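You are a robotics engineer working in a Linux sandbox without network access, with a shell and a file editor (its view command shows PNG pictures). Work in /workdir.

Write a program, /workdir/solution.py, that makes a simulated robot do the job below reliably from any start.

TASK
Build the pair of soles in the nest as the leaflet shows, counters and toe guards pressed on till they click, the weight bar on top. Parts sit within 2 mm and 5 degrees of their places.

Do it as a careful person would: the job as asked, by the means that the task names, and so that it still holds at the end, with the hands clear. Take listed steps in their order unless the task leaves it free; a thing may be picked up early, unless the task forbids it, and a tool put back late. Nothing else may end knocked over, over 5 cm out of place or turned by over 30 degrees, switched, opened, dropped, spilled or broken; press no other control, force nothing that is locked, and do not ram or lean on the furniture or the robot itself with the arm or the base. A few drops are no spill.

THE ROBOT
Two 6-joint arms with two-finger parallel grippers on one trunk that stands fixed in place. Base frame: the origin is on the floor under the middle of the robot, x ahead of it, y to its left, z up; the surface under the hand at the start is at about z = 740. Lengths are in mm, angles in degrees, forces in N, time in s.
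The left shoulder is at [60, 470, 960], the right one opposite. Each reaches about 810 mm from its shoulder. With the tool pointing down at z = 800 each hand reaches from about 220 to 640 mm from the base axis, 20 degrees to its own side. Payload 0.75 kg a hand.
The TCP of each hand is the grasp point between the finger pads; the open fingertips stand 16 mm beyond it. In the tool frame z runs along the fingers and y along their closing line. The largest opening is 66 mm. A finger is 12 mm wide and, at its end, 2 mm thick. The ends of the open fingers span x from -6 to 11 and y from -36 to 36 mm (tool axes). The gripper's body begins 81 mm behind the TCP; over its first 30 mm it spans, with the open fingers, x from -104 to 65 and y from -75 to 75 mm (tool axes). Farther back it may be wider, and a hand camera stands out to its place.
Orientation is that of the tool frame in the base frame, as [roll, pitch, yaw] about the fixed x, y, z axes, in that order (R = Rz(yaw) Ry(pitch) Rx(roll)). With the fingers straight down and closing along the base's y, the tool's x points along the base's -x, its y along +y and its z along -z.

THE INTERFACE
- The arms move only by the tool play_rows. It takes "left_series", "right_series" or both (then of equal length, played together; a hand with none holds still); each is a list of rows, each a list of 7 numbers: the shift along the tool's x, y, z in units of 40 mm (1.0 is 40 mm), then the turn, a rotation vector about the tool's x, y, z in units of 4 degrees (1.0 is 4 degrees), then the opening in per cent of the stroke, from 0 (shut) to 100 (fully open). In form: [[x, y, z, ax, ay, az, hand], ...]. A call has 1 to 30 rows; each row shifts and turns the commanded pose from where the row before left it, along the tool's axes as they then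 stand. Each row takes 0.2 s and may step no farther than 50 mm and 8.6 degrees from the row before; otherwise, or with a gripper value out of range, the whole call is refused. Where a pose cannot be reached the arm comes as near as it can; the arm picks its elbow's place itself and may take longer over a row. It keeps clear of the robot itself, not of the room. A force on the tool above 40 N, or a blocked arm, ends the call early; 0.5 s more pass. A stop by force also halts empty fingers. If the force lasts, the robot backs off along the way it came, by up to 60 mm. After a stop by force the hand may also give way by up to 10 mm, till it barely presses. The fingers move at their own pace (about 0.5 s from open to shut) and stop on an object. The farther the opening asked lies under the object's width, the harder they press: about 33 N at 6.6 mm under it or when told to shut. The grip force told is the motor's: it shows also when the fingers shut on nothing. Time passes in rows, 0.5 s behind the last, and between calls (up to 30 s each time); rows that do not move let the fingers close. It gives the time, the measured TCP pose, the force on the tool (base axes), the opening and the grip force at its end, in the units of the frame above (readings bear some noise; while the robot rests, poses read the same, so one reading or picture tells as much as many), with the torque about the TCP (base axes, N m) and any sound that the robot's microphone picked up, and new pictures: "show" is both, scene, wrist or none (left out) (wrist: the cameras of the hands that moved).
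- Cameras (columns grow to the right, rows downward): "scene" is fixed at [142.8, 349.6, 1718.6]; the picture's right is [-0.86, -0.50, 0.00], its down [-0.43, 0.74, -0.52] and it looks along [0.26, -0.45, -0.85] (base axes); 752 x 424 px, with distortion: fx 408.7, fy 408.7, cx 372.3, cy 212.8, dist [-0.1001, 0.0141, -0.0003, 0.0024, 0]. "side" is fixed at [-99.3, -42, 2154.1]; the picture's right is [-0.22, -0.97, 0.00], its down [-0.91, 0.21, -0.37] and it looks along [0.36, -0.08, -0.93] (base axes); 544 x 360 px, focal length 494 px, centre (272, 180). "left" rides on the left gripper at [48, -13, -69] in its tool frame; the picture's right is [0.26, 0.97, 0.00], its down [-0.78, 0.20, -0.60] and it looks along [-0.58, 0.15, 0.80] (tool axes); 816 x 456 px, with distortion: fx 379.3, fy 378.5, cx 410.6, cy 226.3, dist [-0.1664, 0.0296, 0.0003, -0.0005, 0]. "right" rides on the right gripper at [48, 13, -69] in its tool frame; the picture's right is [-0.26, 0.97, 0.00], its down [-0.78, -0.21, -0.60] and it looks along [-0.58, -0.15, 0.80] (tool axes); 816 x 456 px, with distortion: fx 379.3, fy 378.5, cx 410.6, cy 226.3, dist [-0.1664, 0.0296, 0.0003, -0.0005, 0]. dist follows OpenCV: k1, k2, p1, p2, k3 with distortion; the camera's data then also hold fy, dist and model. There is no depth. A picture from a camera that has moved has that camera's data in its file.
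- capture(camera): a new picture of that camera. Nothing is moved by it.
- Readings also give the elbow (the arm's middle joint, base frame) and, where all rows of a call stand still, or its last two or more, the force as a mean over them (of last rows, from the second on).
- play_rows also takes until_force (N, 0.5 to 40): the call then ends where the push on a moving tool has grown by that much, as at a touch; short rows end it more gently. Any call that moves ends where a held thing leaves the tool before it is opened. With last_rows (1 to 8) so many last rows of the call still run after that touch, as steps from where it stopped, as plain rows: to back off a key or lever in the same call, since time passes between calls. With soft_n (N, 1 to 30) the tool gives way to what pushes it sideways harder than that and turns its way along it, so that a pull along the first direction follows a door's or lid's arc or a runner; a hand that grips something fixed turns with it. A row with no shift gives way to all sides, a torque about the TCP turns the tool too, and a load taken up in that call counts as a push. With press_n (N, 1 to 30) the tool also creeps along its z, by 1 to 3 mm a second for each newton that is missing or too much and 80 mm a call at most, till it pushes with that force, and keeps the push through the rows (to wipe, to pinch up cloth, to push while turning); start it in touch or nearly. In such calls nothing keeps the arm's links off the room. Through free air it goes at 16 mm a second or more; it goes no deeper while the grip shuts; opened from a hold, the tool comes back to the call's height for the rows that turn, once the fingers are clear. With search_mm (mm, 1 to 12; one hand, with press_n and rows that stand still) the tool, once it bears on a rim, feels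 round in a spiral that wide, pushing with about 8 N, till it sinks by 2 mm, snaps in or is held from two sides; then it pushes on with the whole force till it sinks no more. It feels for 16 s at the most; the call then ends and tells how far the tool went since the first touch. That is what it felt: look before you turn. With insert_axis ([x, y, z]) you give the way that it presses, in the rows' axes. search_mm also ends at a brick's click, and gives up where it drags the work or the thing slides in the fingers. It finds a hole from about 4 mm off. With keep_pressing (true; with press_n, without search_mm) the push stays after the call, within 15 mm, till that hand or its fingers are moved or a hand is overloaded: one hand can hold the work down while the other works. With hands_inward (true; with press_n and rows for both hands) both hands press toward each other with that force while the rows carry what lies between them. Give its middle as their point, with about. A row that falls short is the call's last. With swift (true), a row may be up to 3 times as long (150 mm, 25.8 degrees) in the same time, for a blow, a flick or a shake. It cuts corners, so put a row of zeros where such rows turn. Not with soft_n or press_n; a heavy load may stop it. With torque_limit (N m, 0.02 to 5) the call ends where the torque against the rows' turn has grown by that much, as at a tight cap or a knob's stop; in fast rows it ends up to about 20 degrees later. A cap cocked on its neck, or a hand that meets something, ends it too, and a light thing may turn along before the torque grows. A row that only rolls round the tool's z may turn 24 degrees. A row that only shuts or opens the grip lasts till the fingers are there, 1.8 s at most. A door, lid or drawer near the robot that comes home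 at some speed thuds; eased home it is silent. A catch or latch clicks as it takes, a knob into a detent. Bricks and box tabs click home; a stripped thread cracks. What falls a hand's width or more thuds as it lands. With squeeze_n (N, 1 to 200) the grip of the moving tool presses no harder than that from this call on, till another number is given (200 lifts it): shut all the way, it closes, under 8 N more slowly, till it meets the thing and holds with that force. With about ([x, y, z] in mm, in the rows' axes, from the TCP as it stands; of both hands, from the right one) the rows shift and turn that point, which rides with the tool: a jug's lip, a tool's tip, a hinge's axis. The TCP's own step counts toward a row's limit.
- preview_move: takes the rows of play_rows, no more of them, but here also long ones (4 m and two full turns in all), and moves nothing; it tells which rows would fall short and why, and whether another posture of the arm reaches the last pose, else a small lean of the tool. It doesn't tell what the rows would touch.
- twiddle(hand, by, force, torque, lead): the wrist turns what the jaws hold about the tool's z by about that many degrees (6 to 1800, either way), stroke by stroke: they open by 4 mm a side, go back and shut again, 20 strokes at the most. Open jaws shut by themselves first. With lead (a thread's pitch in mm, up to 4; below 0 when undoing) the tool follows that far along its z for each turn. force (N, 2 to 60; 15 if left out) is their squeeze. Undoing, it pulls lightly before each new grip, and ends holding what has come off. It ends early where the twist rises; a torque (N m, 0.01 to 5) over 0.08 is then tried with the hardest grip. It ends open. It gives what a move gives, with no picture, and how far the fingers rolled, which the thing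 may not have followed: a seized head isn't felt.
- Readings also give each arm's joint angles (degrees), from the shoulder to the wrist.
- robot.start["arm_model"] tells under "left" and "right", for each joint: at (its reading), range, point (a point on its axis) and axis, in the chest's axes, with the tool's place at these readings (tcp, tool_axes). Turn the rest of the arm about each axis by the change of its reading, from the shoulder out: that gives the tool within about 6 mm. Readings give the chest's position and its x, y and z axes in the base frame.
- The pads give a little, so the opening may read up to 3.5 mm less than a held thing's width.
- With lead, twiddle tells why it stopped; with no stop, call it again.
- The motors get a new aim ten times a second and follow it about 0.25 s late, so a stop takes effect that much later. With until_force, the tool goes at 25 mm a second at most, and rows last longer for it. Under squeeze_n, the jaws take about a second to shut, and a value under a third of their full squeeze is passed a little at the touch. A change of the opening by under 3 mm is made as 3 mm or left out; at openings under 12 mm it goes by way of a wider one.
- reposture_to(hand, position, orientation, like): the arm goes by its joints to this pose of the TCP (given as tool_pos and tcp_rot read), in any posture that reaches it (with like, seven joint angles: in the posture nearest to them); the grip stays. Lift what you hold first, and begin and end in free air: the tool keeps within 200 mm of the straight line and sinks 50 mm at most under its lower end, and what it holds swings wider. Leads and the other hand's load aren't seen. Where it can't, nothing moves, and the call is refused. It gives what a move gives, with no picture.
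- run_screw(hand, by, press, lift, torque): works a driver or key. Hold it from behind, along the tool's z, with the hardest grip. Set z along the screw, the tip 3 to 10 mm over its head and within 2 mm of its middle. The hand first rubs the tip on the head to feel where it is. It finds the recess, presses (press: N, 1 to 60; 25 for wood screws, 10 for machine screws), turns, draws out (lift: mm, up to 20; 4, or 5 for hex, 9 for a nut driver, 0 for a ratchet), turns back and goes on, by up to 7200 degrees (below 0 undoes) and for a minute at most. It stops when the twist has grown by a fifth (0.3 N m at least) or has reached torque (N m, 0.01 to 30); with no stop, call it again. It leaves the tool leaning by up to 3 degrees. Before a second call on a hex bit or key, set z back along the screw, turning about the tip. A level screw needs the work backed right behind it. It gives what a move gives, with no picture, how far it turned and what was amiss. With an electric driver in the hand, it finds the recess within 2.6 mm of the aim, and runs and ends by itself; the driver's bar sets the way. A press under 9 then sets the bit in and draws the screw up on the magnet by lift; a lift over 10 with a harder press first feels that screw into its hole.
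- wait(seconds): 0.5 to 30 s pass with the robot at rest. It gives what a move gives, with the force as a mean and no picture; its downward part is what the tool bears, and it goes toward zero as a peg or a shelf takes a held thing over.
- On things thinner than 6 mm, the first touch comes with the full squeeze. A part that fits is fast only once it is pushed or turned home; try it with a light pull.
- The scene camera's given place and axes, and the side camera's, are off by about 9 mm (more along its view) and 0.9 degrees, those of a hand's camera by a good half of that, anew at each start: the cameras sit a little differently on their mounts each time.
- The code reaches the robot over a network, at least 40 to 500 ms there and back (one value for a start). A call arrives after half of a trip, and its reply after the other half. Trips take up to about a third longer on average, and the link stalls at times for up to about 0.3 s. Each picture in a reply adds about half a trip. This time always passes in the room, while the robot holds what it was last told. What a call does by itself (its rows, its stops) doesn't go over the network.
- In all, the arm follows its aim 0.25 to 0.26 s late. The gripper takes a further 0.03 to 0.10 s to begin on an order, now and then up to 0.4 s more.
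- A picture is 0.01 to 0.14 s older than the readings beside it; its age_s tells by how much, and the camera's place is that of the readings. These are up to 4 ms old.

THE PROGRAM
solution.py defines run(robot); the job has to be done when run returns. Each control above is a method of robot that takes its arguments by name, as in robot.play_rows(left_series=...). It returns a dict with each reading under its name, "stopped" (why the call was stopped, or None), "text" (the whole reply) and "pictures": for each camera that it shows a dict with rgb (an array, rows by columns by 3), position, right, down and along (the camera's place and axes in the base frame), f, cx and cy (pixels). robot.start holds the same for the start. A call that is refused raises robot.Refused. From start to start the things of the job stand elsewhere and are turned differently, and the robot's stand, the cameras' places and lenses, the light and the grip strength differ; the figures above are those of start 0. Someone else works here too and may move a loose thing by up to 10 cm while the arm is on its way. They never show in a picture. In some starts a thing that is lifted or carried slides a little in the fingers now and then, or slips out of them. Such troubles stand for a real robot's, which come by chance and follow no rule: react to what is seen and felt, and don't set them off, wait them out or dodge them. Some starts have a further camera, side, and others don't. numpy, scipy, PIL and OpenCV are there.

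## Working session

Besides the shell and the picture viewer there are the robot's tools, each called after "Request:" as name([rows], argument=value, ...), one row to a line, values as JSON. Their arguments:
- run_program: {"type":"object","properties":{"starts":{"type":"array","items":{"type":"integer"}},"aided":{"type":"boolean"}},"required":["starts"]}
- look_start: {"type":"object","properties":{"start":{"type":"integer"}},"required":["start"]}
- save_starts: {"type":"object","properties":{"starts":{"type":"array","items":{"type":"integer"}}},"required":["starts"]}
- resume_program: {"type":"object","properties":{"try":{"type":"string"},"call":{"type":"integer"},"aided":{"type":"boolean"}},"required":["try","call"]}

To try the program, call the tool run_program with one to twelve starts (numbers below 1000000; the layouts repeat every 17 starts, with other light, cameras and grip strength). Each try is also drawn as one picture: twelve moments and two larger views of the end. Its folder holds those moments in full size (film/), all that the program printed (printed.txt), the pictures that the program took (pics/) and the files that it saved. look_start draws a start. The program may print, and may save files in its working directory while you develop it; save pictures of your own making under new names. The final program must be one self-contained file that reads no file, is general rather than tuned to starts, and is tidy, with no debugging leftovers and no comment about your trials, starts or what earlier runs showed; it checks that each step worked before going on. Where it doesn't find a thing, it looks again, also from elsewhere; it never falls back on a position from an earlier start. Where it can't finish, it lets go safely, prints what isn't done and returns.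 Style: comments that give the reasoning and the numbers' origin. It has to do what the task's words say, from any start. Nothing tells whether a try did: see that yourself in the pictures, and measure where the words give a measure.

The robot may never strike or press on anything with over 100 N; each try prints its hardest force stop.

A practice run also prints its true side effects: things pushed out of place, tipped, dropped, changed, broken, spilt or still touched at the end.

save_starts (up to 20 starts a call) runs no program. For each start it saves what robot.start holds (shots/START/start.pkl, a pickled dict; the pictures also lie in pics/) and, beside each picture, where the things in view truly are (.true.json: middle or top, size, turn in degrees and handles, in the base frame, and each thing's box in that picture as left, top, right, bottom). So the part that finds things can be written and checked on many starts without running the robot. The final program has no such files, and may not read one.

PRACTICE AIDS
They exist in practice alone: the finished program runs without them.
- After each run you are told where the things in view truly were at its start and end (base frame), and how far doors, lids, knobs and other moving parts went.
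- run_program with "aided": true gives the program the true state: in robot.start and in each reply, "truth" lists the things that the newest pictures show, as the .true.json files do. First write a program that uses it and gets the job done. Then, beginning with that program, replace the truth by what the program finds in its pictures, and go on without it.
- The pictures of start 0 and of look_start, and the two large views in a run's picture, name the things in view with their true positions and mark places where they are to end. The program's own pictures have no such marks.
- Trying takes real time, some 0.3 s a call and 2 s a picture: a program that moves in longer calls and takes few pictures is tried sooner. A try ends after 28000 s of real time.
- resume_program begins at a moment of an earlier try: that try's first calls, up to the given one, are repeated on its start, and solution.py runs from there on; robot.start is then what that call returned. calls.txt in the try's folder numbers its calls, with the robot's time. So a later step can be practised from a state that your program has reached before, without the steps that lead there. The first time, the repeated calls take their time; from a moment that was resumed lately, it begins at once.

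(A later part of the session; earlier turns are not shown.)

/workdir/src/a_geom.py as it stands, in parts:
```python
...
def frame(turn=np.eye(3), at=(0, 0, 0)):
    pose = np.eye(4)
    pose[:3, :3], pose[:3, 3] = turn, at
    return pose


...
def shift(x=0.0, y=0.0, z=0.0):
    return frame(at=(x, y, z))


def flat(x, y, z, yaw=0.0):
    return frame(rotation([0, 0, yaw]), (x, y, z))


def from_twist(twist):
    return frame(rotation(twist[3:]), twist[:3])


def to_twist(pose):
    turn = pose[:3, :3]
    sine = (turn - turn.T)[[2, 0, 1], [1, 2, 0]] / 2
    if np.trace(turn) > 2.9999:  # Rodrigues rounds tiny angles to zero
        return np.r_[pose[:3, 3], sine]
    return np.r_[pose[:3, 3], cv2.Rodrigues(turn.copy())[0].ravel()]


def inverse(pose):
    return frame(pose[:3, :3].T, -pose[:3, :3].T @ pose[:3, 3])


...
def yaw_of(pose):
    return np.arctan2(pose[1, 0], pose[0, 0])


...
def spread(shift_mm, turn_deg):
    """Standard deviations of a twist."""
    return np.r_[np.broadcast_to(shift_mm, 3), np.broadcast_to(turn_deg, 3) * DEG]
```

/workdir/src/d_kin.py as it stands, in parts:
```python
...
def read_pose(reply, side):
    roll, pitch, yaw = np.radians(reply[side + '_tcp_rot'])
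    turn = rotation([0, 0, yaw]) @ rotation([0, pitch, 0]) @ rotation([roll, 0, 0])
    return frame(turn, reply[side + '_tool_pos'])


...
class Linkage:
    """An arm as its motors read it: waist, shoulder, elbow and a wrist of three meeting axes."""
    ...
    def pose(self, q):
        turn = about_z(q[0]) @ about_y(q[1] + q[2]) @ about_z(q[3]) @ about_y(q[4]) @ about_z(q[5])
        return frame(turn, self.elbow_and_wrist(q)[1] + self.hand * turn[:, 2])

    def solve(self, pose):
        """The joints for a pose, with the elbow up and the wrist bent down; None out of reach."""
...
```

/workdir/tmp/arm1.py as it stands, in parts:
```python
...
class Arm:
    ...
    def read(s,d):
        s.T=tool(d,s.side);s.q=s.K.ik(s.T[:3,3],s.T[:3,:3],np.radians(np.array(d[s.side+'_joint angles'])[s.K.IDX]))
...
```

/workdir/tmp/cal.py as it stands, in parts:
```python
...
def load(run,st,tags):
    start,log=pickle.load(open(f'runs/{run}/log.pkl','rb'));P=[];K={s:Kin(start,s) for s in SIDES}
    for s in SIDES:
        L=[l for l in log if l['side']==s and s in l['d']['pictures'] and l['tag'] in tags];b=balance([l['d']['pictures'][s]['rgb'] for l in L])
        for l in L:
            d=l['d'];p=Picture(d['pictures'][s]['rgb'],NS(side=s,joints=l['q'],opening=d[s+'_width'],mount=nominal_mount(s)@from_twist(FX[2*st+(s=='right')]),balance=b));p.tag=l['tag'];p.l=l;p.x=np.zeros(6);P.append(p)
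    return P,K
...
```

```bash
cd /workdir; cat > tmp/db.py <<'E'
UPTO='d';exec(open('/workdir/tmp/dev.py').read())
log=pickle.load(open('runs/006_start1/log.pkl','rb'))
for s,o in (('left',0),('right',59)):
    prev=None
    for l in log[o:o+29]:
        a=l['Q'][s][-1] if 'Q' in l else l['a0'][s];q=l['q'][s]
        print(l['tag'],'%.1f'%l['t'],'e',(a-q)/DEG,'dq',(q-prev)/DEG if prev is not None else '');prev=q
E
python tmp/db.py
```

```text
rep 3.5 e [ 0.1  -2.44  0.14  0.07 -0.28 -0.06] dq 
wait 5.2 e [ 0.08 -2.41  0.11  0.07 -0.28  0.01] dq [ 0.02 -0.03  0.03 -0.   -0.   -0.08]
wait 8.9 e [ 0.07 -2.2  -0.08  0.1  -0.16 -0.01] dq [ 0.01 -0.21  0.19 -0.02 -0.12  0.02]
wait 15.6 e [ 0.06 -2.11 -0.09  0.03 -0.17  0.02] dq [ 0.01 -0.09  0.    0.07  0.01 -0.03]
wait 26.3 e [-0.01 -1.87 -0.15  0.07 -0.07 -0.07] dq [ 0.07 -0.24  0.06 -0.04 -0.1   0.09]
pre 27.2 e [ 0.07 -1.22  0.16  0.27  0.04 -0.  ] dq [ 0.02  0.02 -0.01 -0.07  0.07  0.06]
ramp 28.2 e [ 0.12 -1.07  0.   -0.12  0.07  0.23] dq [ 0.03 -0.03  0.26  0.48  0.08 -0.13]
ramp 29.1 e [ 0.02 -0.98 -0.02  0.02  0.1   0.14] dq [ 0.17  0.03  0.12 -0.04  0.07  0.19]
ramp 30.0 e [ 0.09 -0.85 -0.05  0.17  0.11  0.21] dq [ 0.   -0.    0.13 -0.05  0.09  0.03]
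ramp 30.9 e [ 0.08 -0.78  0.04  0.21  0.13 -0.24] dq [0.08 0.05 0.01 0.06 0.08 0.55]
ramp 31.8 e [ 0.06 -0.64 -0.24  0.24  0.31 -0.3 ] dq [ 0.09 -0.02  0.38  0.07 -0.08  0.16]
ramp 32.7 e [ 0.12 -0.49 -0.18  0.01  0.46 -0.02] dq [ 0.   -0.03  0.04  0.33 -0.05 -0.18]
ramp 33.6 e [ 0.06 -0.42 -0.05  0.11  0.22 -0.17] dq [ 0.13  0.05 -0.02 -0.    0.33  0.25]
pre 34.5 e [-0.16 -2.42 -0.5   0.04 -0.24 -0.29] dq [ 0.05 -0.11  0.05 -0.09 -0.01  0.1 ]
ramp 35.4 e [-0.23 -2.38 -0.49  0.09 -0.28 -0.46] dq [-0.01 -0.17 -0.11 -0.15 -0.06  0.07]
ramp 36.3 e [-0.29 -2.44 -0.57  0.02 -0.32 -0.56] dq [-0.01 -0.06 -0.02 -0.03 -0.07  0.  ]
ramp 37.3 e [-0.19 -2.46 -0.6  -0.06 -0.23 -0.1 ] dq [-0.17 -0.1  -0.07 -0.02 -0.19 -0.57]
ramp 38.2 e [-0.17 -2.52 -0.56 -0.04 -0.32 -0.17] dq [-0.09 -0.06 -0.14 -0.13 -0.   -0.03]
ramp 39.1 e [-0.21 -2.56 -0.5  -0.08 -0.39 -0.27] dq [-0.02 -0.08 -0.16 -0.05 -0.04 -0.  ]
ramp 40.0 e [-0.23 -2.56 -0.45 -0.04 -0.43 -0.39] dq [-0.06 -0.12 -0.15 -0.15 -0.06  0.02]
ramp 40.9 e [-0.21 -2.59 -0.33 -0.07 -0.55 -0.04] dq [-0.09 -0.09 -0.21 -0.07  0.02 -0.45]
pre 41.8 e [ 0.07 -1.19  0.15  0.29  0.16 -0.02] dq [ 0.02 -0.01 -0.   -0.09 -0.05  0.07]
ramp 42.8 e [ 0.1  -1.05 -0.01 -0.09  0.2   0.1 ] dq [ 0.04 -0.02  0.26  0.49  0.06 -0.02]
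ramp 43.7 e [ 0.08 -0.92  0.05 -0.04  0.05  0.24] dq [ 0.09 -0.    0.04  0.05  0.25 -0.04]
ramp 44.6 e [ 0.04 -0.83  0.05  0.1   0.06  0.2 ] dq [ 0.11  0.03  0.1  -0.04  0.09  0.14]
ramp 45.5 e [ 0.07 -0.73 -0.08  0.16  0.27  0.18] dq [ 0.04  0.02  0.23  0.03 -0.11  0.12]
ramp 46.4 e [ 0.11 -0.61  0.05 -0.1   0.25  0.25] dq [ 0.03  0.01 -0.03  0.37  0.12  0.03]
ramp 47.3 e [ 0.19 -0.47 -0.03 -0.05  0.24  0.38] dq [-0.01 -0.02  0.19  0.05  0.11 -0.03]
ramp 48.2 e [ 0.14 -0.41 -0.12  0.15  0.28  0.3 ] dq [ 0.12  0.06  0.19 -0.11  0.06  0.18]
rep 91.6 e [ 0.11 -0.02 -1.27 -0.1   0.52 -0.14] dq 
wait 93.3 e [ 0.07 -0.1  -1.12 -0.02  0.51 -0.22] dq [ 0.05  0.08 -0.15 -0.08  0.    0.08]
wait 96.9 e [ 0.03 -0.19 -0.93 -0.02  0.41 -0.26] dq [ 0.04  0.09 -0.19  0.    0.1   0.04]
wait 103.6 e [ 0.01 -0.31 -0.75 -0.02  0.35 -0.18] dq [ 0.02  0.12 -0.18 -0.    0.06 -0.08]
wait 114.3 e [-0.03 -0.46 -0.67  0.05  0.35 -0.25] dq [ 0.03  0.15 -0.08 -0.07 -0.    0.06]
pre 115.2 e [ 0.07 -0.02 -0.49  0.16  0.45 -0.12] dq [ 0.01  0.23  0.12  0.01  0.08 -0.  ]
ramp 116.1 e [ 0.03 -0.32 -0.3   0.32  0.23 -0.04] dq [ 0.11  0.42 -0.09 -0.05  0.31  0.02]
ramp 117.1 e [ 0.11 -0.43 -0.18 -0.07  0.    0.07] dq [-0.01  0.24 -0.02  0.48  0.33 -0.01]
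ramp 118.0 e [ 0.11 -0.3  -0.23  0.03  0.24  0.2 ] dq [ 0.07 -0.01  0.15 -0.   -0.14 -0.03]
ramp 118.9 e [ 0.06 -0.4  -0.11  0.11 -0.03  0.2 ] dq [ 0.11  0.22 -0.02  0.03  0.37  0.09]
ramp 119.8 e [ 0.06 -0.24 -0.15  0.2   0.17  0.24] dq [ 0.07 -0.04  0.14  0.   -0.1   0.07]
ramp 120.8 e [ 0.06 -0.3  -0.11  0.33  0.16 -0.23] dq [ 0.07  0.19  0.06 -0.03  0.11  0.57]
ramp 121.7 e [ 0.08 -0.28 -0.03  0.03  0.18 -0.12] dq [ 0.05  0.09  0.02  0.4   0.08 -0.01]
pre 122.6 e [-0.11 -1.15 -0.72 -0.11  0.02  0.16] dq [-0.02  0.02 -0.24  0.04  0.15 -0.53]
ramp 123.5 e [-0.17 -1.28 -0.45  0.04 -0.1   0.06] dq [-0.    0.01 -0.38 -0.25  0.02  0.  ]
ramp 124.4 e [-0.16 -1.41 -0.4  -0.06 -0.34  0.04] dq [-0.09  0.01 -0.15 -0.01  0.14 -0.08]
ramp 125.3 e [-0.16 -1.58 -0.26  0.03 -0.07  0.13] dq [-0.07  0.05 -0.24 -0.19 -0.37 -0.18]
ramp 126.2 e [-0.26 -1.71 -0.28  0.   -0.18 -0.03] dq [ 0.03  0.01 -0.08 -0.08  0.01  0.06]
ramp 127.2 e [ 0.01 -1.77 -0.24 -0.15 -0.12  0.22] dq [-0.34 -0.06 -0.14  0.05 -0.15 -0.35]
ramp 128.1 e [-0.06 -1.93 -0.24 -0.01 -0.22  0.13] dq [-0.    0.04 -0.1  -0.23 -0.01 -0.01]
ramp 129.0 e [-0.06 -1.97 -0.28 -0.11 -0.32 -0.01] dq [-0.06 -0.08 -0.06 -0.   -0.    0.04]
pre 130.0 e [ 0.07 -0.26 -0.23  0.24  0.21 -0.13] dq [ 0.    0.46 -0.14 -0.06  0.32  0.01]
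ramp 131.1 e [ 0.18 -0.27 -0.23 -0.13  0.13  0.19] dq [-0.04  0.13  0.1   0.46  0.19 -0.22]
ramp 132.0 e [ 0.19 -0.53  0.01  0.03 -0.17  0.23] dq [ 0.06  0.38 -0.13 -0.06  0.39  0.07]
ramp 132.9 e [ 0.17 -0.35 -0.16  0.12  0.14  0.24] dq [ 0.09 -0.06  0.26  0.01 -0.2   0.08]
ramp 133.8 e [ 0.13 -0.54  0.13  0.2  -0.21  0.26] dq [ 0.11  0.31 -0.19  0.02  0.45  0.09]
ramp 134.9 e [ 0.05 -0.31 -0.12  0.35  0.07  0.09] dq [ 0.15 -0.1   0.35 -0.05 -0.18  0.27]
ramp 135.8 e [ 0.16 -0.22 -0.14 -0.03  0.04  0.13] dq [-0.04  0.02  0.12  0.48  0.12  0.07]
ramp 136.7 e [ 0.11 -0.3  -0.01  0.12  0.11  0.1 ] dq [ 0.12  0.2  -0.03 -0.06  0.03  0.13]
```

```bash
cd /workdir; cat > tmp/db.py <<'E'
UPTO='d';exec(open('/workdir/tmp/dev.py').read())
log=pickle.load(open('runs/006_start1/log.pkl','rb'));s0=pickle.load(open(f'shots/1/start.pkl','rb'))
for s,o in (('left',4),('right',63)):
    K=Linkage(s0,s);prev=None
    for l in log[o:o+25]:
        A=K.pose(l['Q'][s][-1] if 'Q' in l else l['a0'][s]);M=K.pose(l['q'][s])
        if prev is not None: print(l['tag'][:3],'cmd',to_twist(inverse(prev[0])@A)/spread(1,1),'got',to_twist(inverse(prev[1])@M)/spread(1,1))
        prev=A,M
E
python tmp/db.py; sed -n 6,9p runs/006_start1/calls.txt | cut -c1-600
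```

```text
pre cmd [ 2.53  3.38  6.47 -0.77  0.85  0.09] got [0.2  0.1  0.11 0.   0.1  0.  ]
ram cmd [ 0.5   1.42  1.38 -0.26  0.21  0.08] got [ 0.47  2.38  0.87 -0.5  -0.    0.1 ]
ram cmd [ 0.51  1.41  1.38 -0.26  0.21  0.08] got [ 0.18  1.58  0.75 -0.1   0.2   0.01]
ram cmd [ 0.51  1.41  1.38 -0.26  0.21  0.08] got [ 0.98  0.58  0.55 -0.1   0.2   0.01]
ram cmd [ 0.51  1.4   1.38 -0.26  0.21  0.09] got [-0.11  0.89  0.43 -0.12  0.08  0.5 ]
ram cmd [ 0.52  1.39  1.38 -0.25  0.21  0.09] got [ 1.16  1.94  1.52 -0.2   0.2   0.11]
ram cmd [ 0.52  1.39  1.38 -0.25  0.21  0.09] got [-0.59  0.81 -0.09 -0.2  -0.2  -0.01]
ram cmd [ 0.52  1.38  1.38 -0.25  0.21  0.09] got [ 0.31  1.49  0.28 -0.2   0.3   0.11]
pre cmd [ -5.64  -6.07 -18.41   1.84  -2.34   0.03] got [ 0.03  0.13 -0.59  0.1  -0.    0.  ]
ram cmd [-0.52 -1.4  -1.39  0.26 -0.21 -0.09] got [-0.74 -1.11 -1.79  0.3  -0.2  -0.01]
ram cmd [-0.52 -1.4  -1.39  0.26 -0.21 -0.09] got [-0.28 -0.38 -0.53  0.1  -0.1  -0.  ]
ram cmd [-0.52 -1.41 -1.39  0.26 -0.21 -0.09] got [-0.29 -1.86 -1.08  0.22 -0.29 -0.41]
ram cmd [-0.51 -1.41 -1.39  0.26 -0.21 -0.09] got [-0.18 -1.46 -1.06  0.2  -0.1  -0.  ]
ram cmd [-0.51 -1.42 -1.39  0.26 -0.21 -0.09] got [-0.86 -1.05 -1.36  0.2  -0.2  -0.01]
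ram cmd [-0.51 -1.42 -1.39  0.26 -0.21 -0.08] got [-0.66 -1.55 -1.66  0.3  -0.2  -0.  ]
ram cmd [-0.5  -1.43 -1.39  0.26 -0.21 -0.08] got [-0.67 -1.56 -1.65  0.21 -0.19 -0.4 ]
pre cmd [ 5.14  7.78 12.78 -1.69  1.9  -0.06] got [-0.1  -0.2  -0.11  0.1   0.    0.  ]
ram cmd [ 0.5   1.41  1.38 -0.26  0.21  0.08] got [ 0.38  2.49  0.95 -0.5  -0.    0.2 ]
ram cmd [ 0.51  1.41  1.38 -0.26  0.21  0.08] got [ 0.4   1.3   0.14 -0.2   0.2  -0.09]
ram cmd [ 0.51  1.4   1.38 -0.26  0.21  0.08] got [ 0.39  1.18  0.64 -0.1   0.2   0.01]
ram cmd [ 0.51  1.4   1.38 -0.26  0.21  0.09] got [ 0.67  0.97  1.15 -0.1   0.1   0.1 ]
ram cmd [ 0.52  1.39  1.38 -0.25  0.21  0.09] got [-0.59  1.21 -0.08 -0.31 -0.11  0.2 ]
ram cmd [ 0.52  1.38  1.38 -0.25  0.21  0.09] got [ 1.19  0.97  0.67 -0.2   0.2   0.01]
ram cmd [ 0.52  1.38  1.38 -0.25  0.21  0.09] got [ 0.87  1.34  1.28 -0.1   0.3   0.01]
pre cmd [ 3.6  -1.83  7.46  0.75  0.87  0.07] got [ 1.07 -0.98  2.62  0.3   0.3  -0.  ]
ram cmd [ 1.49 -0.19  1.58  0.17  0.29  0.07] got [ 1.65 -0.55  3.33  0.5   0.4  -0.11]
ram cmd [ 1.49 -0.2   1.58  0.17  0.29  0.07] got [ 2.16 -0.15  2.05  0.09  0.7   0.18]
ram cmd [ 1.48 -0.2   1.58  0.17  0.28  0.07] got [ 0.68  0.21  0.62  0.   -0.   -0.1 ]
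ram cmd [ 1.48 -0.2   1.58  0.17  0.28  0.07] got [ 1.94 -0.46  1.88  0.4   0.4  -0.01]
ram cmd [ 1.47 -0.21  1.58  0.17  0.28  0.07] got [0.69 0.21 0.32 0.   0.   0.  ]
ram cmd [ 1.46 -0.21  1.58  0.18  0.28  0.07] got [ 1.12 -0.44  1.96  0.28  0.22  0.49]
ram cmd [ 1.46 -0.21  1.58  0.18  0.28  0.07] got [ 1.67  0.72  0.95 -0.1   0.4   0.08]
pre cmd [ -6.08   3.47 -12.39  -1.26  -1.28  -0.1 ] got [-0.55  0.47 -0.95 -0.07 -0.02 -0.5 ]
ram cmd [-1.47  0.2  -1.59 -0.17 -0.28 -0.07] got [-1.91  0.85 -1.73 -0.1  -0.4  -0.09]
ram cmd [-1.47  0.2  -1.59 -0.17 -0.29 -0.07] got [-0.77 -0.32 -0.62  0.    0.    0.  ]
ram cmd [-1.48  0.19 -1.59 -0.17 -0.29 -0.07] got [-2.57  0.98 -0.75 -0.29 -0.51 -0.18]
ram cmd [-1.48  0.19 -1.59 -0.17 -0.29 -0.07] got [-0.29  0.29 -0.32 -0.   -0.1   0.  ]
ram cmd [-1.49  0.19 -1.59 -0.17 -0.29 -0.07] got [-3.06 -0.94 -1.28 -0.3  -0.2   0.01]
ram cmd [-1.49  0.18 -1.59 -0.17 -0.29 -0.07] got [-0.9  -0.2  -0.12  0.1  -0.2  -0.1 ]
ram cmd [-1.5   0.18 -1.59 -0.17 -0.29 -0.07] got [-0.77 -0.03 -1.02 -0.1  -0.1   0.1 ]
pre cmd [ 6.94 -4.11 19.25  1.93  2.21 -0.14] got [ 0.81 -1.12  3.55  0.5   0.4  -0.01]
ram cmd [ 1.48 -0.18  1.59  0.17  0.29  0.07] got [ 1.85 -0.25  1.67 -0.    0.6  -0.02]
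ram cmd [ 1.48 -0.18  1.59  0.17  0.29  0.07] got [ 1.29 -0.81  2.78  0.5   0.4  -0.01]
ram cmd [ 1.47 -0.18  1.59  0.17  0.29  0.07] got [ 0.96  0.13  0.74  0.   -0.    0.  ]
ram cmd [ 1.46 -0.19  1.59  0.17  0.28  0.07] got [ 1.61 -0.12  1.89  0.4   0.4  -0.02]
ram cmd [ 1.46 -0.19  1.59  0.17  0.28  0.07] got [1.56 0.04 0.79 0.09 0.   0.1 ]
ram cmd [ 1.45 -0.19  1.59  0.17  0.28  0.07] got [ 1.66  0.04  0.79 -0.12  0.51  0.28]
ram cmd [ 1.45 -0.2   1.59  0.18  0.28  0.07] got [ 0.89  0.28  1.75  0.2   0.1  -0.  ]
6 26.3 s wait
7 27.2 s play_rows
8 28.2 s play_rows
9 29.1 s play_rows
```

```bash
cd /workdir; cat > tmp/x1.py <<'E'
UPTO='d';exec(open('/workdir/tmp/dev.py').read())
def main(robot):
    log=[];sys.stdout=open('out.txt','w');s='right';K=Linkage(robot.start,s);P=[400,-470,850]
    d=robot.reposture_to(hand=s,position=P,orientation=[180,0,180]);aim=[frame(np.diag([-1.,1,-1]),P)]
    def play(Ms,tag,**kw):
        rows=[]
        for M in Ms:
            v=to_twist(inverse(aim[0])@M);rows.append([*map(float,v[:3]/40),*map(float,v[3:]/DEG/4),100]);aim[0]=M
        d=robot.play_rows(right_series=rows,**kw);log.append(dict(tag=tag,aim=aim[0],d=d))
    for tag,v,n in (('yaw',[0,0,0,0,0,.1],22),('y',[0,.25,0,0,0,0],26),('x',[.3,0,0,0,0,0],30),('z',[0,0,-.3,0,0,0],30)):
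        v=np.array(v)*spread(1,1)
        if tag in 'xz': play([aim[0]@from_twist(v*10)]+[aim[0]@from_twist(v*20)]+[aim[0]@from_twist(v*30)],'pre')
        for k in range(n): play([aim[0]@from_twist(v)],tag)
    for j in (4,3):
        for k in range(22): play([K.pose(K.solve(aim[0])+np.eye(6)[j]*.1*DEG)],'j%d'%(j+1))
    print(robot.preview_move(right_series=[[0.01,0,0,0,0,0.03,100]])['text'])
    print(robot.preview_move(right_series=[[-20,0,0,0,0,0.03,100]])['text'])
    pickle.dump(log,open('log.pkl','wb'));sys.stdout=sys.__stdout__
E
cat > tmp/db.py <<'E'
UPTO='d';exec(open('/workdir/tmp/dev.py').read())
log=pickle.load(open('runs/007_start1/log.pkl','rb'));s0=pickle.load(open(f'shots/1/start.pkl','rb'));K=Linkage(s0,'right')
for tag,f in (('yaw',lambda M:yaw_of(M@flat(0,0,0,np.pi))/DEG),('y',lambda M:M[1,3]+470),('x',lambda M:M[0,3]-380),('z',lambda M:M[2,3]-850),('j5',lambda M:K.solve(M)[4]/DEG),('j4',lambda M:K.solve(M)[3]/DEG)):
    L=[l for l in log if l['tag']==tag];print(tag,'cmd %.2f..%.2f'%(f(L[0]['aim']),f(L[-1]['aim'])),np.array([f(read_pose(l['d'],'right')) for l in L]))
    if tag[0]=='j':
        for j in (0,1,3,4,5,6): print('  ',j,np.array([l['d']['right_joint angles'][j] for l in L]))
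print(log[5]['d']['text'])
E
```

```text
(no output)
```

Request:
run_program(starts=[1])

```text
start 1: the program ran to its end; ended at 142 s after 157 calls; force stops 0; side effects: none; picture: runs/007_start1/film.png
truly, at the start (base frame, mm): left outsole middle [294.0, 102.0, 745.0], turned -85.0 degrees; left midsole middle [289.0, 202.0, 747.0], turned -89.0 degrees; heel cushion middle [285.0, 405.0, 744.0], turned 44.0 degrees; ball pad middle [405.0, 412.0, 744.0], turned 168.0 degrees; side pad middle [564.0, 299.0, 744.0], turned 109.0 degrees; shank middle [680.0, 178.0, 742.0], turned 97.0 degrees; left insole middle [308.0, 301.0, 752.0], turned -92.0 degrees; right outsole middle [340.0, -307.0, 745.0], turned -96.0 degrees; right midsole middle [282.0, -419.0, 747.0], turned -92.0 degrees; heel cushion middle [524.0, -215.0, 744.0], turned 38.0 degrees; ball pad middle [614.0, -384.0, 744.0], turned 32.0 degrees; side pad middle [438.0, -426.0, 744.0], turned -95.0 degrees; shank middle [503.0, -482.0, 744.0], turned -14.0 degrees; right insole middle [280.0, -525.0, 752.0], turned -89.0 degrees; weight bar middle [467.0, -86.0, 746.0], turned -90.0 degrees; left heel counter middle [499.0, 370.0, 757.0], turned 121.0 degrees
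truly, at the end (base frame, mm): left outsole middle [294.0, 102.0, 745.0], turned -85.0 degrees; left midsole middle [289.0, 202.0, 747.0], turned -89.0 degrees; heel cushion middle [285.0, 405.0, 744.0], turned 44.0 degrees; ball pad middle [405.0, 412.0, 744.0], turned 168.0 degrees; side pad middle [564.0, 299.0, 744.0], turned 109.0 degrees; shank middle [680.0, 178.0, 742.0], turned 97.0 degrees; left insole middle [308.0, 301.0, 752.0], turned -92.0 degrees; right outsole middle [340.0, -307.0, 745.0], turned -96.0 degrees; right midsole middle [282.0, -419.0, 747.0], turned -92.0 degrees; heel cushion middle [524.0, -215.0, 744.0], turned 38.0 degrees; ball pad middle [614.0, -384.0, 744.0], turned 32.0 degrees; side pad middle [438.0, -426.0, 744.0], turned -95.0 degrees; shank middle [503.0, -482.0, 744.0], turned -14.0 degrees; right insole middle [280.0, -525.0, 752.0], turned -89.0 degrees; weight bar middle [467.0, -86.0, 746.0], turned -90.0 degrees; left heel counter middle [499.0, 370.0, 757.0], turned 121.0 degrees
```

```bash
cd /workdir; python tmp/db.py; cat runs/007_start1/out.txt
```

```text
yaw cmd -0.10..-2.20 [-0.1 -0.1 -0.1 -0.1 -0.6 -0.6 -0.6 -0.6 -0.6 -1.1 -1.1 -1.1 -1.1 -1.4 -1.5 -1.5 -1.5 -1.5 -1.5 -1.7 -1.8 -1.8]
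y cmd 0.25..6.50 [0.1 0.1 0.2 0.2 0.2 0.3 0.3 0.4 1.2 1.2 1.3 1.3 2.  2.  2.1 2.1 2.2 2.4 2.4 2.5 2.5 3.5 3.5 3.5 3.6 4.3]
x cmd 10.96..2.26 [ 8.2  7.   6.8  6.4  6.2  6.   5.9  5.8  5.6  5.4  4.2  4.   3.9  3.8  3.4  3.4  3.2  2.5  1.9  1.7  1.5  0.9  0.7  0.6  0.5 -0.6 -0.8 -0.9 -1.1 -1.1]
z cmd 9.30..18.00 [-2.1 -1.9 -1.5 -1.2 -1.  -1.1 -0.8 -0.1  0.2  0.4  0.6  0.9  1.1  1.2  1.4  2.3  2.7  2.8  3.   3.2  3.4  3.5  3.7  3.9  4.3  4.5  4.8  5.3  5.5  5.8]
j5 cmd 51.88..53.98 [51.64 51.6  51.65 51.81 52.07 51.99 52.68 52.64 52.71 52.65 52.68 52.7  52.88 52.9  52.92 52.94 53.33 53.37 53.39 53.3  53.32 54.31]
   0 [1.  1.  1.  1.  1.1 1.1 1.1 1.1 1.1 1.1 1.1 1.  1.  1.  1.  1.  1.2 1.2 1.2 1.2 1.2 1.2]
   1 [6.9 6.9 6.9 6.9 6.9 6.8 6.8 6.8 6.8 6.8 6.8 6.7 6.7 6.7 6.7 6.7 6.7 6.7 6.6 6.6 6.6 6.6]
   3 [123.6 123.6 123.5 123.5 123.5 123.5 123.4 123.3 123.3 123.3 123.3 123.3 123.2 123.2 123.2 123.2 123.2 123.2 123.2 123.2 123.2 123.1]
   4 [ 0.1  0.1  0.1  0.1 -0.1 -0.1 -0.1 -0.1 -0.1 -0.1 -0.1 -0.1 -0.1 -0.1 -0.1 -0.1 -0.3 -0.2 -0.2 -0.2 -0.2 -0.2]
   5 [51.7 51.7 51.7 51.8 52.1 52.1 52.7 52.7 52.7 52.7 52.8 52.8 52.9 52.9 52.9 52.9 53.4 53.4 53.4 53.4 53.4 54.4]
   6 [2.9 2.9 2.9 2.9 3.2 3.2 3.2 3.2 3.1 3.1 3.1 3.1 3.1 3.1 3.1 3.1 3.5 3.5 3.5 3.5 3.5 3.5]
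j4 cmd 0.10..2.20 [-0.2  -0.2   0.05  0.28  0.28  0.3   0.3   0.3   0.31  0.3   0.81  0.81  0.81  0.81  1.17  1.19  1.2   1.2   1.46  1.58  1.94  1.94]
   0 [1.2 1.3 1.4 1.3 1.2 1.2 1.2 1.2 1.2 1.2 1.3 1.3 1.3 1.3 1.3 1.3 1.3 1.3 1.3 1.3 1.3 1.3]
   1 [6.6 6.6 6.6 6.6 6.6 6.6 6.5 6.5 6.5 6.5 6.5 6.5 6.5 6.5 6.5 6.5 6.5 6.5 6.5 6.5 6.5 6.4]
   3 [123.1 123.  123.  123.  123.  122.9 122.9 122.9 122.9 122.8 122.8 122.8 122.9 122.9 122.9 122.9 122.9 122.9 122.9 122.9 122.8 122.8]
   4 [-0.2 -0.2  0.   0.3  0.3  0.3  0.3  0.3  0.3  0.4  0.8  0.8  0.8  0.8  1.1  1.1  1.1  1.1  1.4  1.5  1.9  1.9]
   5 [54.4 54.4 54.4 54.3 54.3 54.3 54.3 54.3 54.3 54.3 54.1 54.1 54.1 54.1 54.1 54.1 54.1 54.1 54.1 54.1 54.1 54.1]
   6 [3.5 3.5 3.5 3.2 3.2 3.4 3.5 3.5 3.6 3.6 3.7 3.7 3.7 3.7 3.5 3.7 3.8 3.8 3.7 3.7 3.4 3.4]
time_s: 7.1
left_tool_pos: [350.8, 43.1, 970.5]
left_tcp_rot: [179.3, -0.5, 179.9]
left_force: [2.9, -4.2, 2.3]
left_wrist_torque: [0.18, 0.1, 0.02]
left_width: 66.0
left_grasp_force: 0.0
left_joint angles: [55.7, 34.7, 0.0, 55.8, 0.1, 90.4, 55.6]
left_elbow: [184.0, 289.0, 1173.0]
right_tool_pos: [399.1, -469.8, 849.1]
right_tcp_rot: [180.0, -0.3, 179.4]
right_force: [-2.9, 0.7, 2.4]
right_wrist_torque: [0.04, -0.2, -0.04]
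right_width: 66.0
right_grasp_force: 0.1
right_joint angles: [0.0, 10.4, 0.0, 120.3, 0.0, 49.6, 0.5]
right_elbow: [173.2, -470.2, 1244.0]
right joints allow a turn about the tool's z of: [170.0, -170.0]
chest position: [-0.1, -0.0, 960.0]
chest axes: [[1.0, 0.0, 0.0], [0.0, 1.0, 0.0], [0.0, 0.0, 1.0]]
every row is in reach
right hand would fall short: row 1 (row 1: joint 2 at its end (1 is at the shoulder); short by 525.0 mm and 0.0 degrees; no clear posture reaches the last pose from here)
```

```bash
cd /workdir; cat > tmp/db.py <<'E'
UPTO='d';exec(open('/workdir/tmp/dev.py').read())
from scipy.optimize import least_squares
def quant(K,q,dp,da,f):
    M=K.pose(q);e=Rot.from_matrix(M[:3,:3]).as_euler('xyz',degrees=True);p=M[:3,3]
    if dp: p=f(p/dp)*dp
    if da: e=f(e/da)*da
    return K.solve(frame(Rot.from_euler('xyz',e,degrees=True).as_matrix(),p))
for dp,da,f in ((0,0,np.round),(1,0,np.round),(0,.5,np.round),(1,.5,np.round),(1,.5,np.floor),(1,.5,np.trunc),(1,1,np.round),(1,.573,np.round)):
  R=[[] for j in range(6)]
  for st in (1,2,3):
    log=pickle.load(open(f'runs/006_start{st}/log.pkl','rb'));s0=pickle.load(open(f'shots/{st}/start.pkl','rb'))
    for s in SIDES:
      K=Linkage(s0,s)
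      for o in (0,59):
        L=log[o:o+59];E=[];D=[]
        for a,l in zip(L,L[1:]):
            if l['tag']=='pulse' and len(l['Q'][s])>2: E.append((quant(K,l['Q'][s][0],dp,da,f)-l['q'][s])/DEG);D.append((l['q'][s]-a['q'][s])/DEG)
        E=np.array(E);D=np.array(D)
        for j in range(6):
            for sg in (1,-1):
                e=E[D[:,j]*sg>.1,j]
                if len(e)>3: R[j]+=list((e-e.mean())*np.sqrt(len(e)/(len(e)-1)))
  print(dp,da,f.__name__,np.array([np.std(r) for r in R]),[len(r) for r in R])
E
python tmp/db.py
```

```text
0 0 round [0.09 0.25 0.2  0.15 0.25 0.25] [125, 113, 131, 155, 184, 183]
1 0 round [0.11 0.26 0.2  0.15 0.25 0.25] [125, 113, 131, 155, 184, 183]
0 0.5 round [0.12 0.28 0.25 0.23 0.33 0.35] [125, 113, 131, 155, 184, 183]
1 0.5 round [0.13 0.28 0.26 0.23 0.33 0.34] [125, 113, 131, 155, 184, 183]
1 0.5 floor [0.15 0.26 0.21 0.25 0.32 0.34] [125, 113, 131, 155, 184, 183]
1 0.5 trunc [0.18 0.26 0.24 0.33 0.35 0.43] [125, 113, 131, 155, 184, 183]
1 1 round [0.21 0.31 0.35 0.4  0.46 0.58] [125, 113, 131, 155, 184, 183]
1 0.573 round [0.14 0.28 0.27 0.27 0.36 0.39] [125, 113, 131, 155, 184, 183]
```

```bash
cd /workdir; cat > tmp/db2.py <<'E'
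UPTO='d';exec(open('/workdir/tmp/dev.py').read())
log=pickle.load(open('runs/007_start1/log.pkl','rb'));s0=pickle.load(open(f'shots/1/start.pkl','rb'));K=Linkage(s0,'right')
def jac(q): return np.array([(lambda A,B:np.r_[B[:3,3]-A[:3,3],to_twist(B@inverse(A))[3:]])(K.pose(q),K.pose(q+d*1e-4))*1e4 for d in np.eye(6)]).T
for tag in ('yaw','y','j5'):
  for l in [l for l in log if l['tag']==tag][:22]:
    d=l['d'];q=K.solve(read_pose(d,'right'));e=(K.solve(l['aim'])-q)/DEG;J=jac(q);tau=J[:3].T@d['right_force']/1000+J[3:].T@d['right_wrist_torque']
    print(tag,'e',e,'tau',tau)
E
python tmp/db2.py
```

```text
yaw e [-0.07 -0.02  0.12 -0.   -0.21 -0.07] tau [ 0.18 -1.42 -1.48  0.06 -0.13 -0.01]
yaw e [-0.07  0.    0.05 -0.   -0.15  0.03] tau [ 0.32 -1.56 -1.6   0.12 -0.14 -0.01]
yaw e [-0.03 -0.08  0.05 -0.   -0.17  0.17] tau [-0.12 -1.08 -0.57 -0.06  0.3   0.02]
yaw e [-0.03 -0.15  0.05 -0.   -0.1   0.27] tau [-0.05 -1.26 -1.56 -0.12 -0.23 -0.05]
yaw e [-0.03 -0.12 -0.03 -0.   -0.06 -0.13] tau [-0.1  -0.57  0.67 -0.09  0.46 -0.04]
yaw e [-0.03 -0.14 -0.02 -0.   -0.14 -0.03] tau [ 0.2  -0.69  0.4   0.16  0.38  0.04]
yaw e [-0.01 -0.14 -0.05 -0.   -0.11  0.09] tau [ 0.36 -0.57  0.62  0.19  0.47  0.01]
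yaw e [-0.01 -0.15 -0.05 -0.   -0.1   0.19] tau [ 0.34 -0.48  0.39  0.17  0.28 -0.  ]
yaw e [ 0.   -0.2  -0.   -0.01 -0.2   0.31] tau [-0.07 -0.56  0.39 -0.03  0.31 -0.  ]
yaw e [-0.06 -0.2  -0.03  0.25 -0.17 -0.33] tau [-0.5  -1.32 -0.58 -0.17  0.38  0.03]
yaw e [-0.11 -0.24 -0.05  0.25 -0.12 -0.28] tau [-0.11 -0.91 -0.43  0.02  0.31  0.04]
yaw e [-0.13 -0.24 -0.08  0.25 -0.09 -0.19] tau [-0.31 -0.67 -0.16 -0.07  0.31  0.04]
yaw e [-0.13 -0.23 -0.1   0.25 -0.07 -0.09] tau [-0.1  -0.72  0.01  0.06  0.48  0.07]
yaw e [-0.02 -0.17 -0.17 -0.14 -0.05  0.07] tau [ 0.13 -0.6   0.14 -0.01  0.24 -0.03]
yaw e [-0.02 -0.24 -0.1  -0.15 -0.16  0.08] tau [ 0.15 -0.5   0.12 -0.02  0.21 -0.05]
yaw e [-0.02 -0.24 -0.13 -0.15 -0.13  0.18] tau [ 0.4  -0.26  0.4   0.09  0.28 -0.03]
yaw e [-0.   -0.23 -0.16 -0.15 -0.11  0.3 ] tau [ 0.43 -0.3   0.29  0.14  0.25 -0.02]
yaw e [-0.   -0.23 -0.16 -0.15 -0.11  0.4 ] tau [ 0.34 -0.41  0.41  0.12  0.36 -0.03]
yaw e [-0.   -0.23 -0.18 -0.15 -0.08  0.5 ] tau [ 0.47 -0.18  0.4   0.15  0.27 -0.03]
yaw e [ 0.02 -0.25 -0.18 -0.15  0.03  0.41] tau [ 0.23 -1.25 -1.45  0.   -0.15 -0.06]
yaw e [ 0.05 -0.35 -0.13 -0.15  0.09  0.45] tau [-0.11 -1.35 -1.37 -0.13 -0.04 -0.06]
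yaw e [ 0.05 -0.33 -0.18 -0.15  0.12  0.55] tau [ 0.32 -0.74 -1.35  0.02 -0.29 -0.08]
y e [ 0.09 -0.33 -0.21 -0.15  0.15  0.59] tau [ 0.04 -1.09 -1.48 -0.1  -0.26 -0.07]
y e [ 0.14 -0.39 -0.17 -0.15  0.07  0.63] tau [-0.14 -0.84 -0.9  -0.16 -0.04 -0.06]
y e [ 0.16 -0.36 -0.25 -0.15  0.11  0.66] tau [-0.08 -0.65 -0.39 -0.14  0.19 -0.06]
y e [ 0.2  -0.35 -0.28 -0.15  0.14  0.6 ] tau [-0.12 -0.67 -0.34 -0.11  0.16 -0.02]
y e [ 0.25 -0.37 -0.29 -0.15  0.16  0.65] tau [-0.25 -0.49 -0.19 -0.21  0.18 -0.05]
y e [ 0.27 -0.35 -0.31 -0.15  0.16  0.67] tau [ 0.05 -0.73 -0.47 -0.08  0.11 -0.05]
y e [ 0.31 -0.35 -0.34 -0.15  0.19  0.71] tau [ 0.07 -0.45 -0.21 -0.1   0.11 -0.07]
y e [ 0.34 -0.36 -0.35 -0.15  0.21  0.74] tau [-0.08 -0.12  0.   -0.14  0.16 -0.06]
y e [ 0.25 -0.34 -0.38 -0.16  0.22  0.55] tau [ 0.04 -0.45  0.1  -0.11  0.35 -0.07]
y e [ 0.29 -0.35 -0.38 -0.16  0.24  0.59] tau [-0.38 -0.14  0.28 -0.27  0.35 -0.06]
y e [ 0.31 -0.42 -0.31 -0.16  0.13  0.62] tau [-0.05 -0.52 -0.91 -0.09 -0.4  -0.05]
y e [ 0.36 -0.4  -0.34 -0.16  0.14  0.66] tau [ 0.1  -0.5  -0.55  0.01 -0.12 -0.03]
y e [ 0.28 -0.41 -0.37 -0.16  0.19  0.59] tau [-0.34 -0.22 -0.09 -0.24  0.   -0.06]
y e [ 0.32 -0.42 -0.38 -0.16  0.21  0.63] tau [-0.14 -0.3   0.11 -0.11  0.16 -0.03]
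y e [ 0.35 -0.42 -0.39 -0.16  0.21  0.65] tau [-0.22  0.12  0.24 -0.15  0.09 -0.02]
y e [ 0.39 -0.42 -0.39 -0.16  0.21  0.7 ] tau [-0.26 -0.15 -0.05 -0.19  0.   -0.04]
y e [ 0.41 -0.42 -0.39 -0.16  0.21  0.82] tau [-0.03  0.12  0.39 -0.08  0.17 -0.04]
y e [ 0.42 -0.41 -0.39 -0.16  0.21  0.73] tau [-0.43  0.22  1.19 -0.27  0.6  -0.03]
y e [ 0.47 -0.43 -0.37 -0.16  0.21  0.77] tau [-0.15  0.08  1.   -0.14  0.54 -0.05]
y e [ 0.49 -0.44 -0.35 -0.16  0.2   0.8 ] tau [ 0.05  0.05  0.67 -0.09  0.36 -0.08]
y e [ 0.53 -0.44 -0.36 -0.16  0.2   0.84] tau [ 0.01 -0.03  0.94 -0.06  0.57 -0.04]
y e [ 0.41 -0.42 -0.35 -0.17  0.18  0.71] tau [-0.22 -0.23 -0.03 -0.13  0.04 -0.01]
j5 e [ 0.29 -1.7  -0.64 -0.02  0.23  0.41] tau [-0.1   1.49  0.82  0.05 -0.43  0.03]
j5 e [ 0.29 -1.63 -0.65 -0.01  0.38  0.5 ] tau [-0.16  1.69  0.8   0.02 -0.45  0.06]
j5 e [ 0.29 -1.64 -0.6  -0.01  0.43  0.5 ] tau [-0.17  1.38  0.29  0.04 -0.64  0.06]
j5 e [ 0.31 -1.66 -0.51 -0.02  0.37  0.43] tau [-0.29  1.51 -0.06 -0.07 -0.97  0.02]
j5 e [ 0.25 -1.63 -0.49  0.09  0.21  0.3 ] tau [-0.37  1.7   0.82 -0.07 -0.49  0.02]
j5 e [ 0.25 -1.57 -0.53  0.09  0.39  0.29] tau [-0.28  1.08 -0.81 -0.07 -1.07  0.03]
j5 e [ 0.23 -1.6  -0.4   0.05 -0.21  0.3 ] tau [ 0.13  2.02  2.71 -0.04  0.53 -0.04]
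j5 e [ 0.23 -1.55 -0.39  0.06 -0.06  0.3 ] tau [ 0.17  1.71  2.04 -0.    0.25 -0.03]
j5 e [ 0.19 -1.54 -0.33  0.06 -0.04  0.26] tau [-0.06  1.44  1.26 -0.1   0.01 -0.03]
j5 e [ 0.19 -1.51 -0.32  0.06  0.12  0.26] tau [ 0.09  1.18  0.49 -0.04 -0.37 -0.03]
j5 e [ 0.2  -1.51 -0.29  0.07  0.2   0.37] tau [ 0.07  0.82 -0.72 -0.04 -0.96 -0.03]
j5 e [ 0.21 -1.5  -0.29  0.06  0.28  0.27] tau [ 0.02  0.78 -0.63 -0.03 -0.9  -0.01]
j5 e [ 0.26 -1.45 -0.25  0.06  0.2   0.33] tau [-0.21  0.84  0.37 -0.2  -0.4  -0.04]
j5 e [ 0.26 -1.44 -0.25  0.06  0.28  0.33] tau [ 0.03  0.81 -0.25 -0.03 -0.75 -0.01]
j5 e [ 0.26 -1.44 -0.22  0.06  0.36  0.33] tau [ 0.15  0.68 -0.5  -0.02 -0.86 -0.04]
j5 e [ 0.26 -1.43 -0.21  0.06  0.44  0.33] tau [-0.2   0.42 -1.49 -0.24 -1.31 -0.08]
j5 e [ 0.03 -1.42 -0.25  0.26  0.15 -0.12] tau [-0.21  1.23  1.3  -0.16 -0.   -0.03]
j5 e [ 0.05 -1.4  -0.22  0.14  0.21 -0.02] tau [ 0.01  1.15  0.91 -0.05 -0.22 -0.01]
j5 e [ 0.04 -1.41 -0.19  0.13  0.28 -0.04] tau [ 0.15  0.51 -0.53 -0.02 -0.81 -0.04]
j5 e [ 0.03 -1.35 -0.24  0.14  0.48 -0.05] tau [-0.01  0.77  0.27 -0.08 -0.39 -0.03]
j5 e [ 0.03 -1.34 -0.23  0.14  0.56 -0.05] tau [ 0.21  0.44 -1.21  0.   -1.18 -0.08]
j5 e [ 0.07 -1.31 -0.17  0.2  -0.34 -0.04] tau [-0.16  1.54  2.52 -0.12  0.62 -0.03]
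```

```bash
cd /workdir; cat > tmp/x1.py <<'E'
UPTO='d';exec(open('/workdir/tmp/dev.py').read())
def main(robot):
    log=[];sys.stdout=open('out.txt','w');s='right';K=Linkage(robot.start,s);P=np.array([370,-160,830.]);rng=np.random.default_rng(0)
    d=robot.reposture_to(hand=s,position=P.tolist(),orientation=[180,0,180]);M0=frame(np.diag([-1.,1,-1]),P);aim=[M0]
    def play(Ms,tag,**kw):
        rows=[]
        for M in Ms:
            v=to_twist(inverse(aim[0])@M);rows.append([*map(float,v[:3]/40),*map(float,v[3:]/DEG/4),100]);aim[0]=M
        d=robot.play_rows(right_series=rows,**kw);log.append(dict(tag=tag,aim=aim[0],d=d))
    def side(M,k=1): return K.pose(K.solve(M)+np.array([.8,0,0,-1.5,0,1.5])*DEG*k)
    up=lambda M,h:shift(z=h)@M
    pats={'same':lambda M:[side(up(M,25)),up(M,25),up(M,16),up(M,8),M,M],
      'A':lambda M:[side(up(M,25)),up(M,25),up(M,16),up(M,8),M,M],
      'B':lambda M:[side(up(M,25)),side(up(M,25)),side(up(M,18),.7),side(up(M,12),.45),side(up(M,7),.25),side(up(M,3),.1),M,M],
      'C':lambda M:[side(up(M,25)),side(up(M,25)),M,M],
      'D':lambda M:[up(M,25),up(M,25),up(M,18),up(M,12),up(M,7),up(M,3),M,M]}
    for tag,f in pats.items():
        for k in range(7 if tag=='same' else 16):
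            M=M0 if tag=='same' else shift(*rng.normal(0,1,2))@M0
            play(f(M),tag)
    play([up(M0,20)],'up')
    for st in (2,2,2,-2,-2,-2,.7,.7,.7,.7,-.7,-.7,-.7,-.7,6,6,-6,-6,1.2,1.2,1.2,-1.2,-1.2,-1.2): play([aim[0]@flat(0,0,0,st*DEG)]*2,'yaw')
    pickle.dump(log,open('log.pkl','wb'));sys.stdout=sys.__stdout__
E
cat > tmp/db.py <<'E'
UPTO='d';exec(open('/workdir/tmp/dev.py').read())
log=pickle.load(open('runs/008_start1/log.pkl','rb'));s0=pickle.load(open(f'shots/1/start.pkl','rb'));K=Linkage(s0,'right')
for tag in ('same','A','B','C','D','yaw'):
    L=[l for l in log if l['tag']==tag][1:];E=np.array([np.r_[read_pose(l['d'],'right')[:3,3]-l['aim'][:3,3],(K.solve(l['aim'])-K.solve(read_pose(l['d'],'right')))/DEG] for l in L])
    print(tag,E.mean(0),E.std(0))
    if tag in('same','B','yaw'): print(E)
E
```

```text
(no output)
```

Request:
run_program(starts=[1])

```text
start 1: the program ran to its end; ended at 171 s after 97 calls; force stops 0; side effects: none; picture: runs/008_start1/film.png
truly, at the start (base frame, mm): left outsole middle [294.0, 102.0, 745.0], turned -85.0 degrees; left midsole middle [289.0, 202.0, 747.0], turned -89.0 degrees; heel cushion middle [285.0, 405.0, 744.0], turned 44.0 degrees; ball pad middle [405.0, 412.0, 744.0], turned 168.0 degrees; side pad middle [564.0, 299.0, 744.0], turned 109.0 degrees; shank middle [680.0, 178.0, 742.0], turned 97.0 degrees; left insole middle [308.0, 301.0, 752.0], turned -92.0 degrees; right outsole middle [340.0, -307.0, 745.0], turned -96.0 degrees; right midsole middle [282.0, -419.0, 747.0], turned -92.0 degrees; heel cushion middle [524.0, -215.0, 744.0], turned 38.0 degrees; ball pad middle [614.0, -384.0, 744.0], turned 32.0 degrees; side pad middle [438.0, -426.0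, 744.0], turned -95.0 degrees; shank middle [503.0, -482.0, 744.0], turned -14.0 degrees; right insole middle [280.0, -525.0, 752.0], turned -89.0 degrees; weight bar middle [467.0, -86.0, 746.0], turned -90.0 degrees; left heel counter middle [499.0, 370.0, 757.0], turned 121.0 degrees
truly, at the end (base frame, mm): left outsole middle [294.0, 102.0, 745.0], turned -85.0 degrees; left midsole middle [289.0, 202.0, 747.0], turned -89.0 degrees; heel cushion middle [285.0, 405.0, 744.0], turned 44.0 degrees; ball pad middle [405.0, 412.0, 744.0], turned 168.0 degrees; side pad middle [564.0, 299.0, 744.0], turned 109.0 degrees; shank middle [680.0, 178.0, 742.0], turned 97.0 degrees; left insole middle [308.0, 301.0, 752.0], turned -92.0 degrees; right outsole middle [340.0, -307.0, 745.0], turned -96.0 degrees; right midsole middle [282.0, -419.0, 747.0], turned -92.0 degrees; heel cushion middle [524.0, -215.0, 744.0], turned 38.0 degrees; ball pad middle [614.0, -384.0, 744.0], turned 32.0 degrees; side pad middle [438.0, -426.0, 744.0], turned -95.0 degrees; shank middle [503.0, -482.0, 744.0], turned -14.0 degrees; right insole middle [280.0, -525.0, 752.0], turned -89.0 degrees; weight bar middle [467.0, -86.0, 746.0], turned -90.0 degrees; left heel counter middle [499.0, 370.0, 757.0], turned 121.0 degrees
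```

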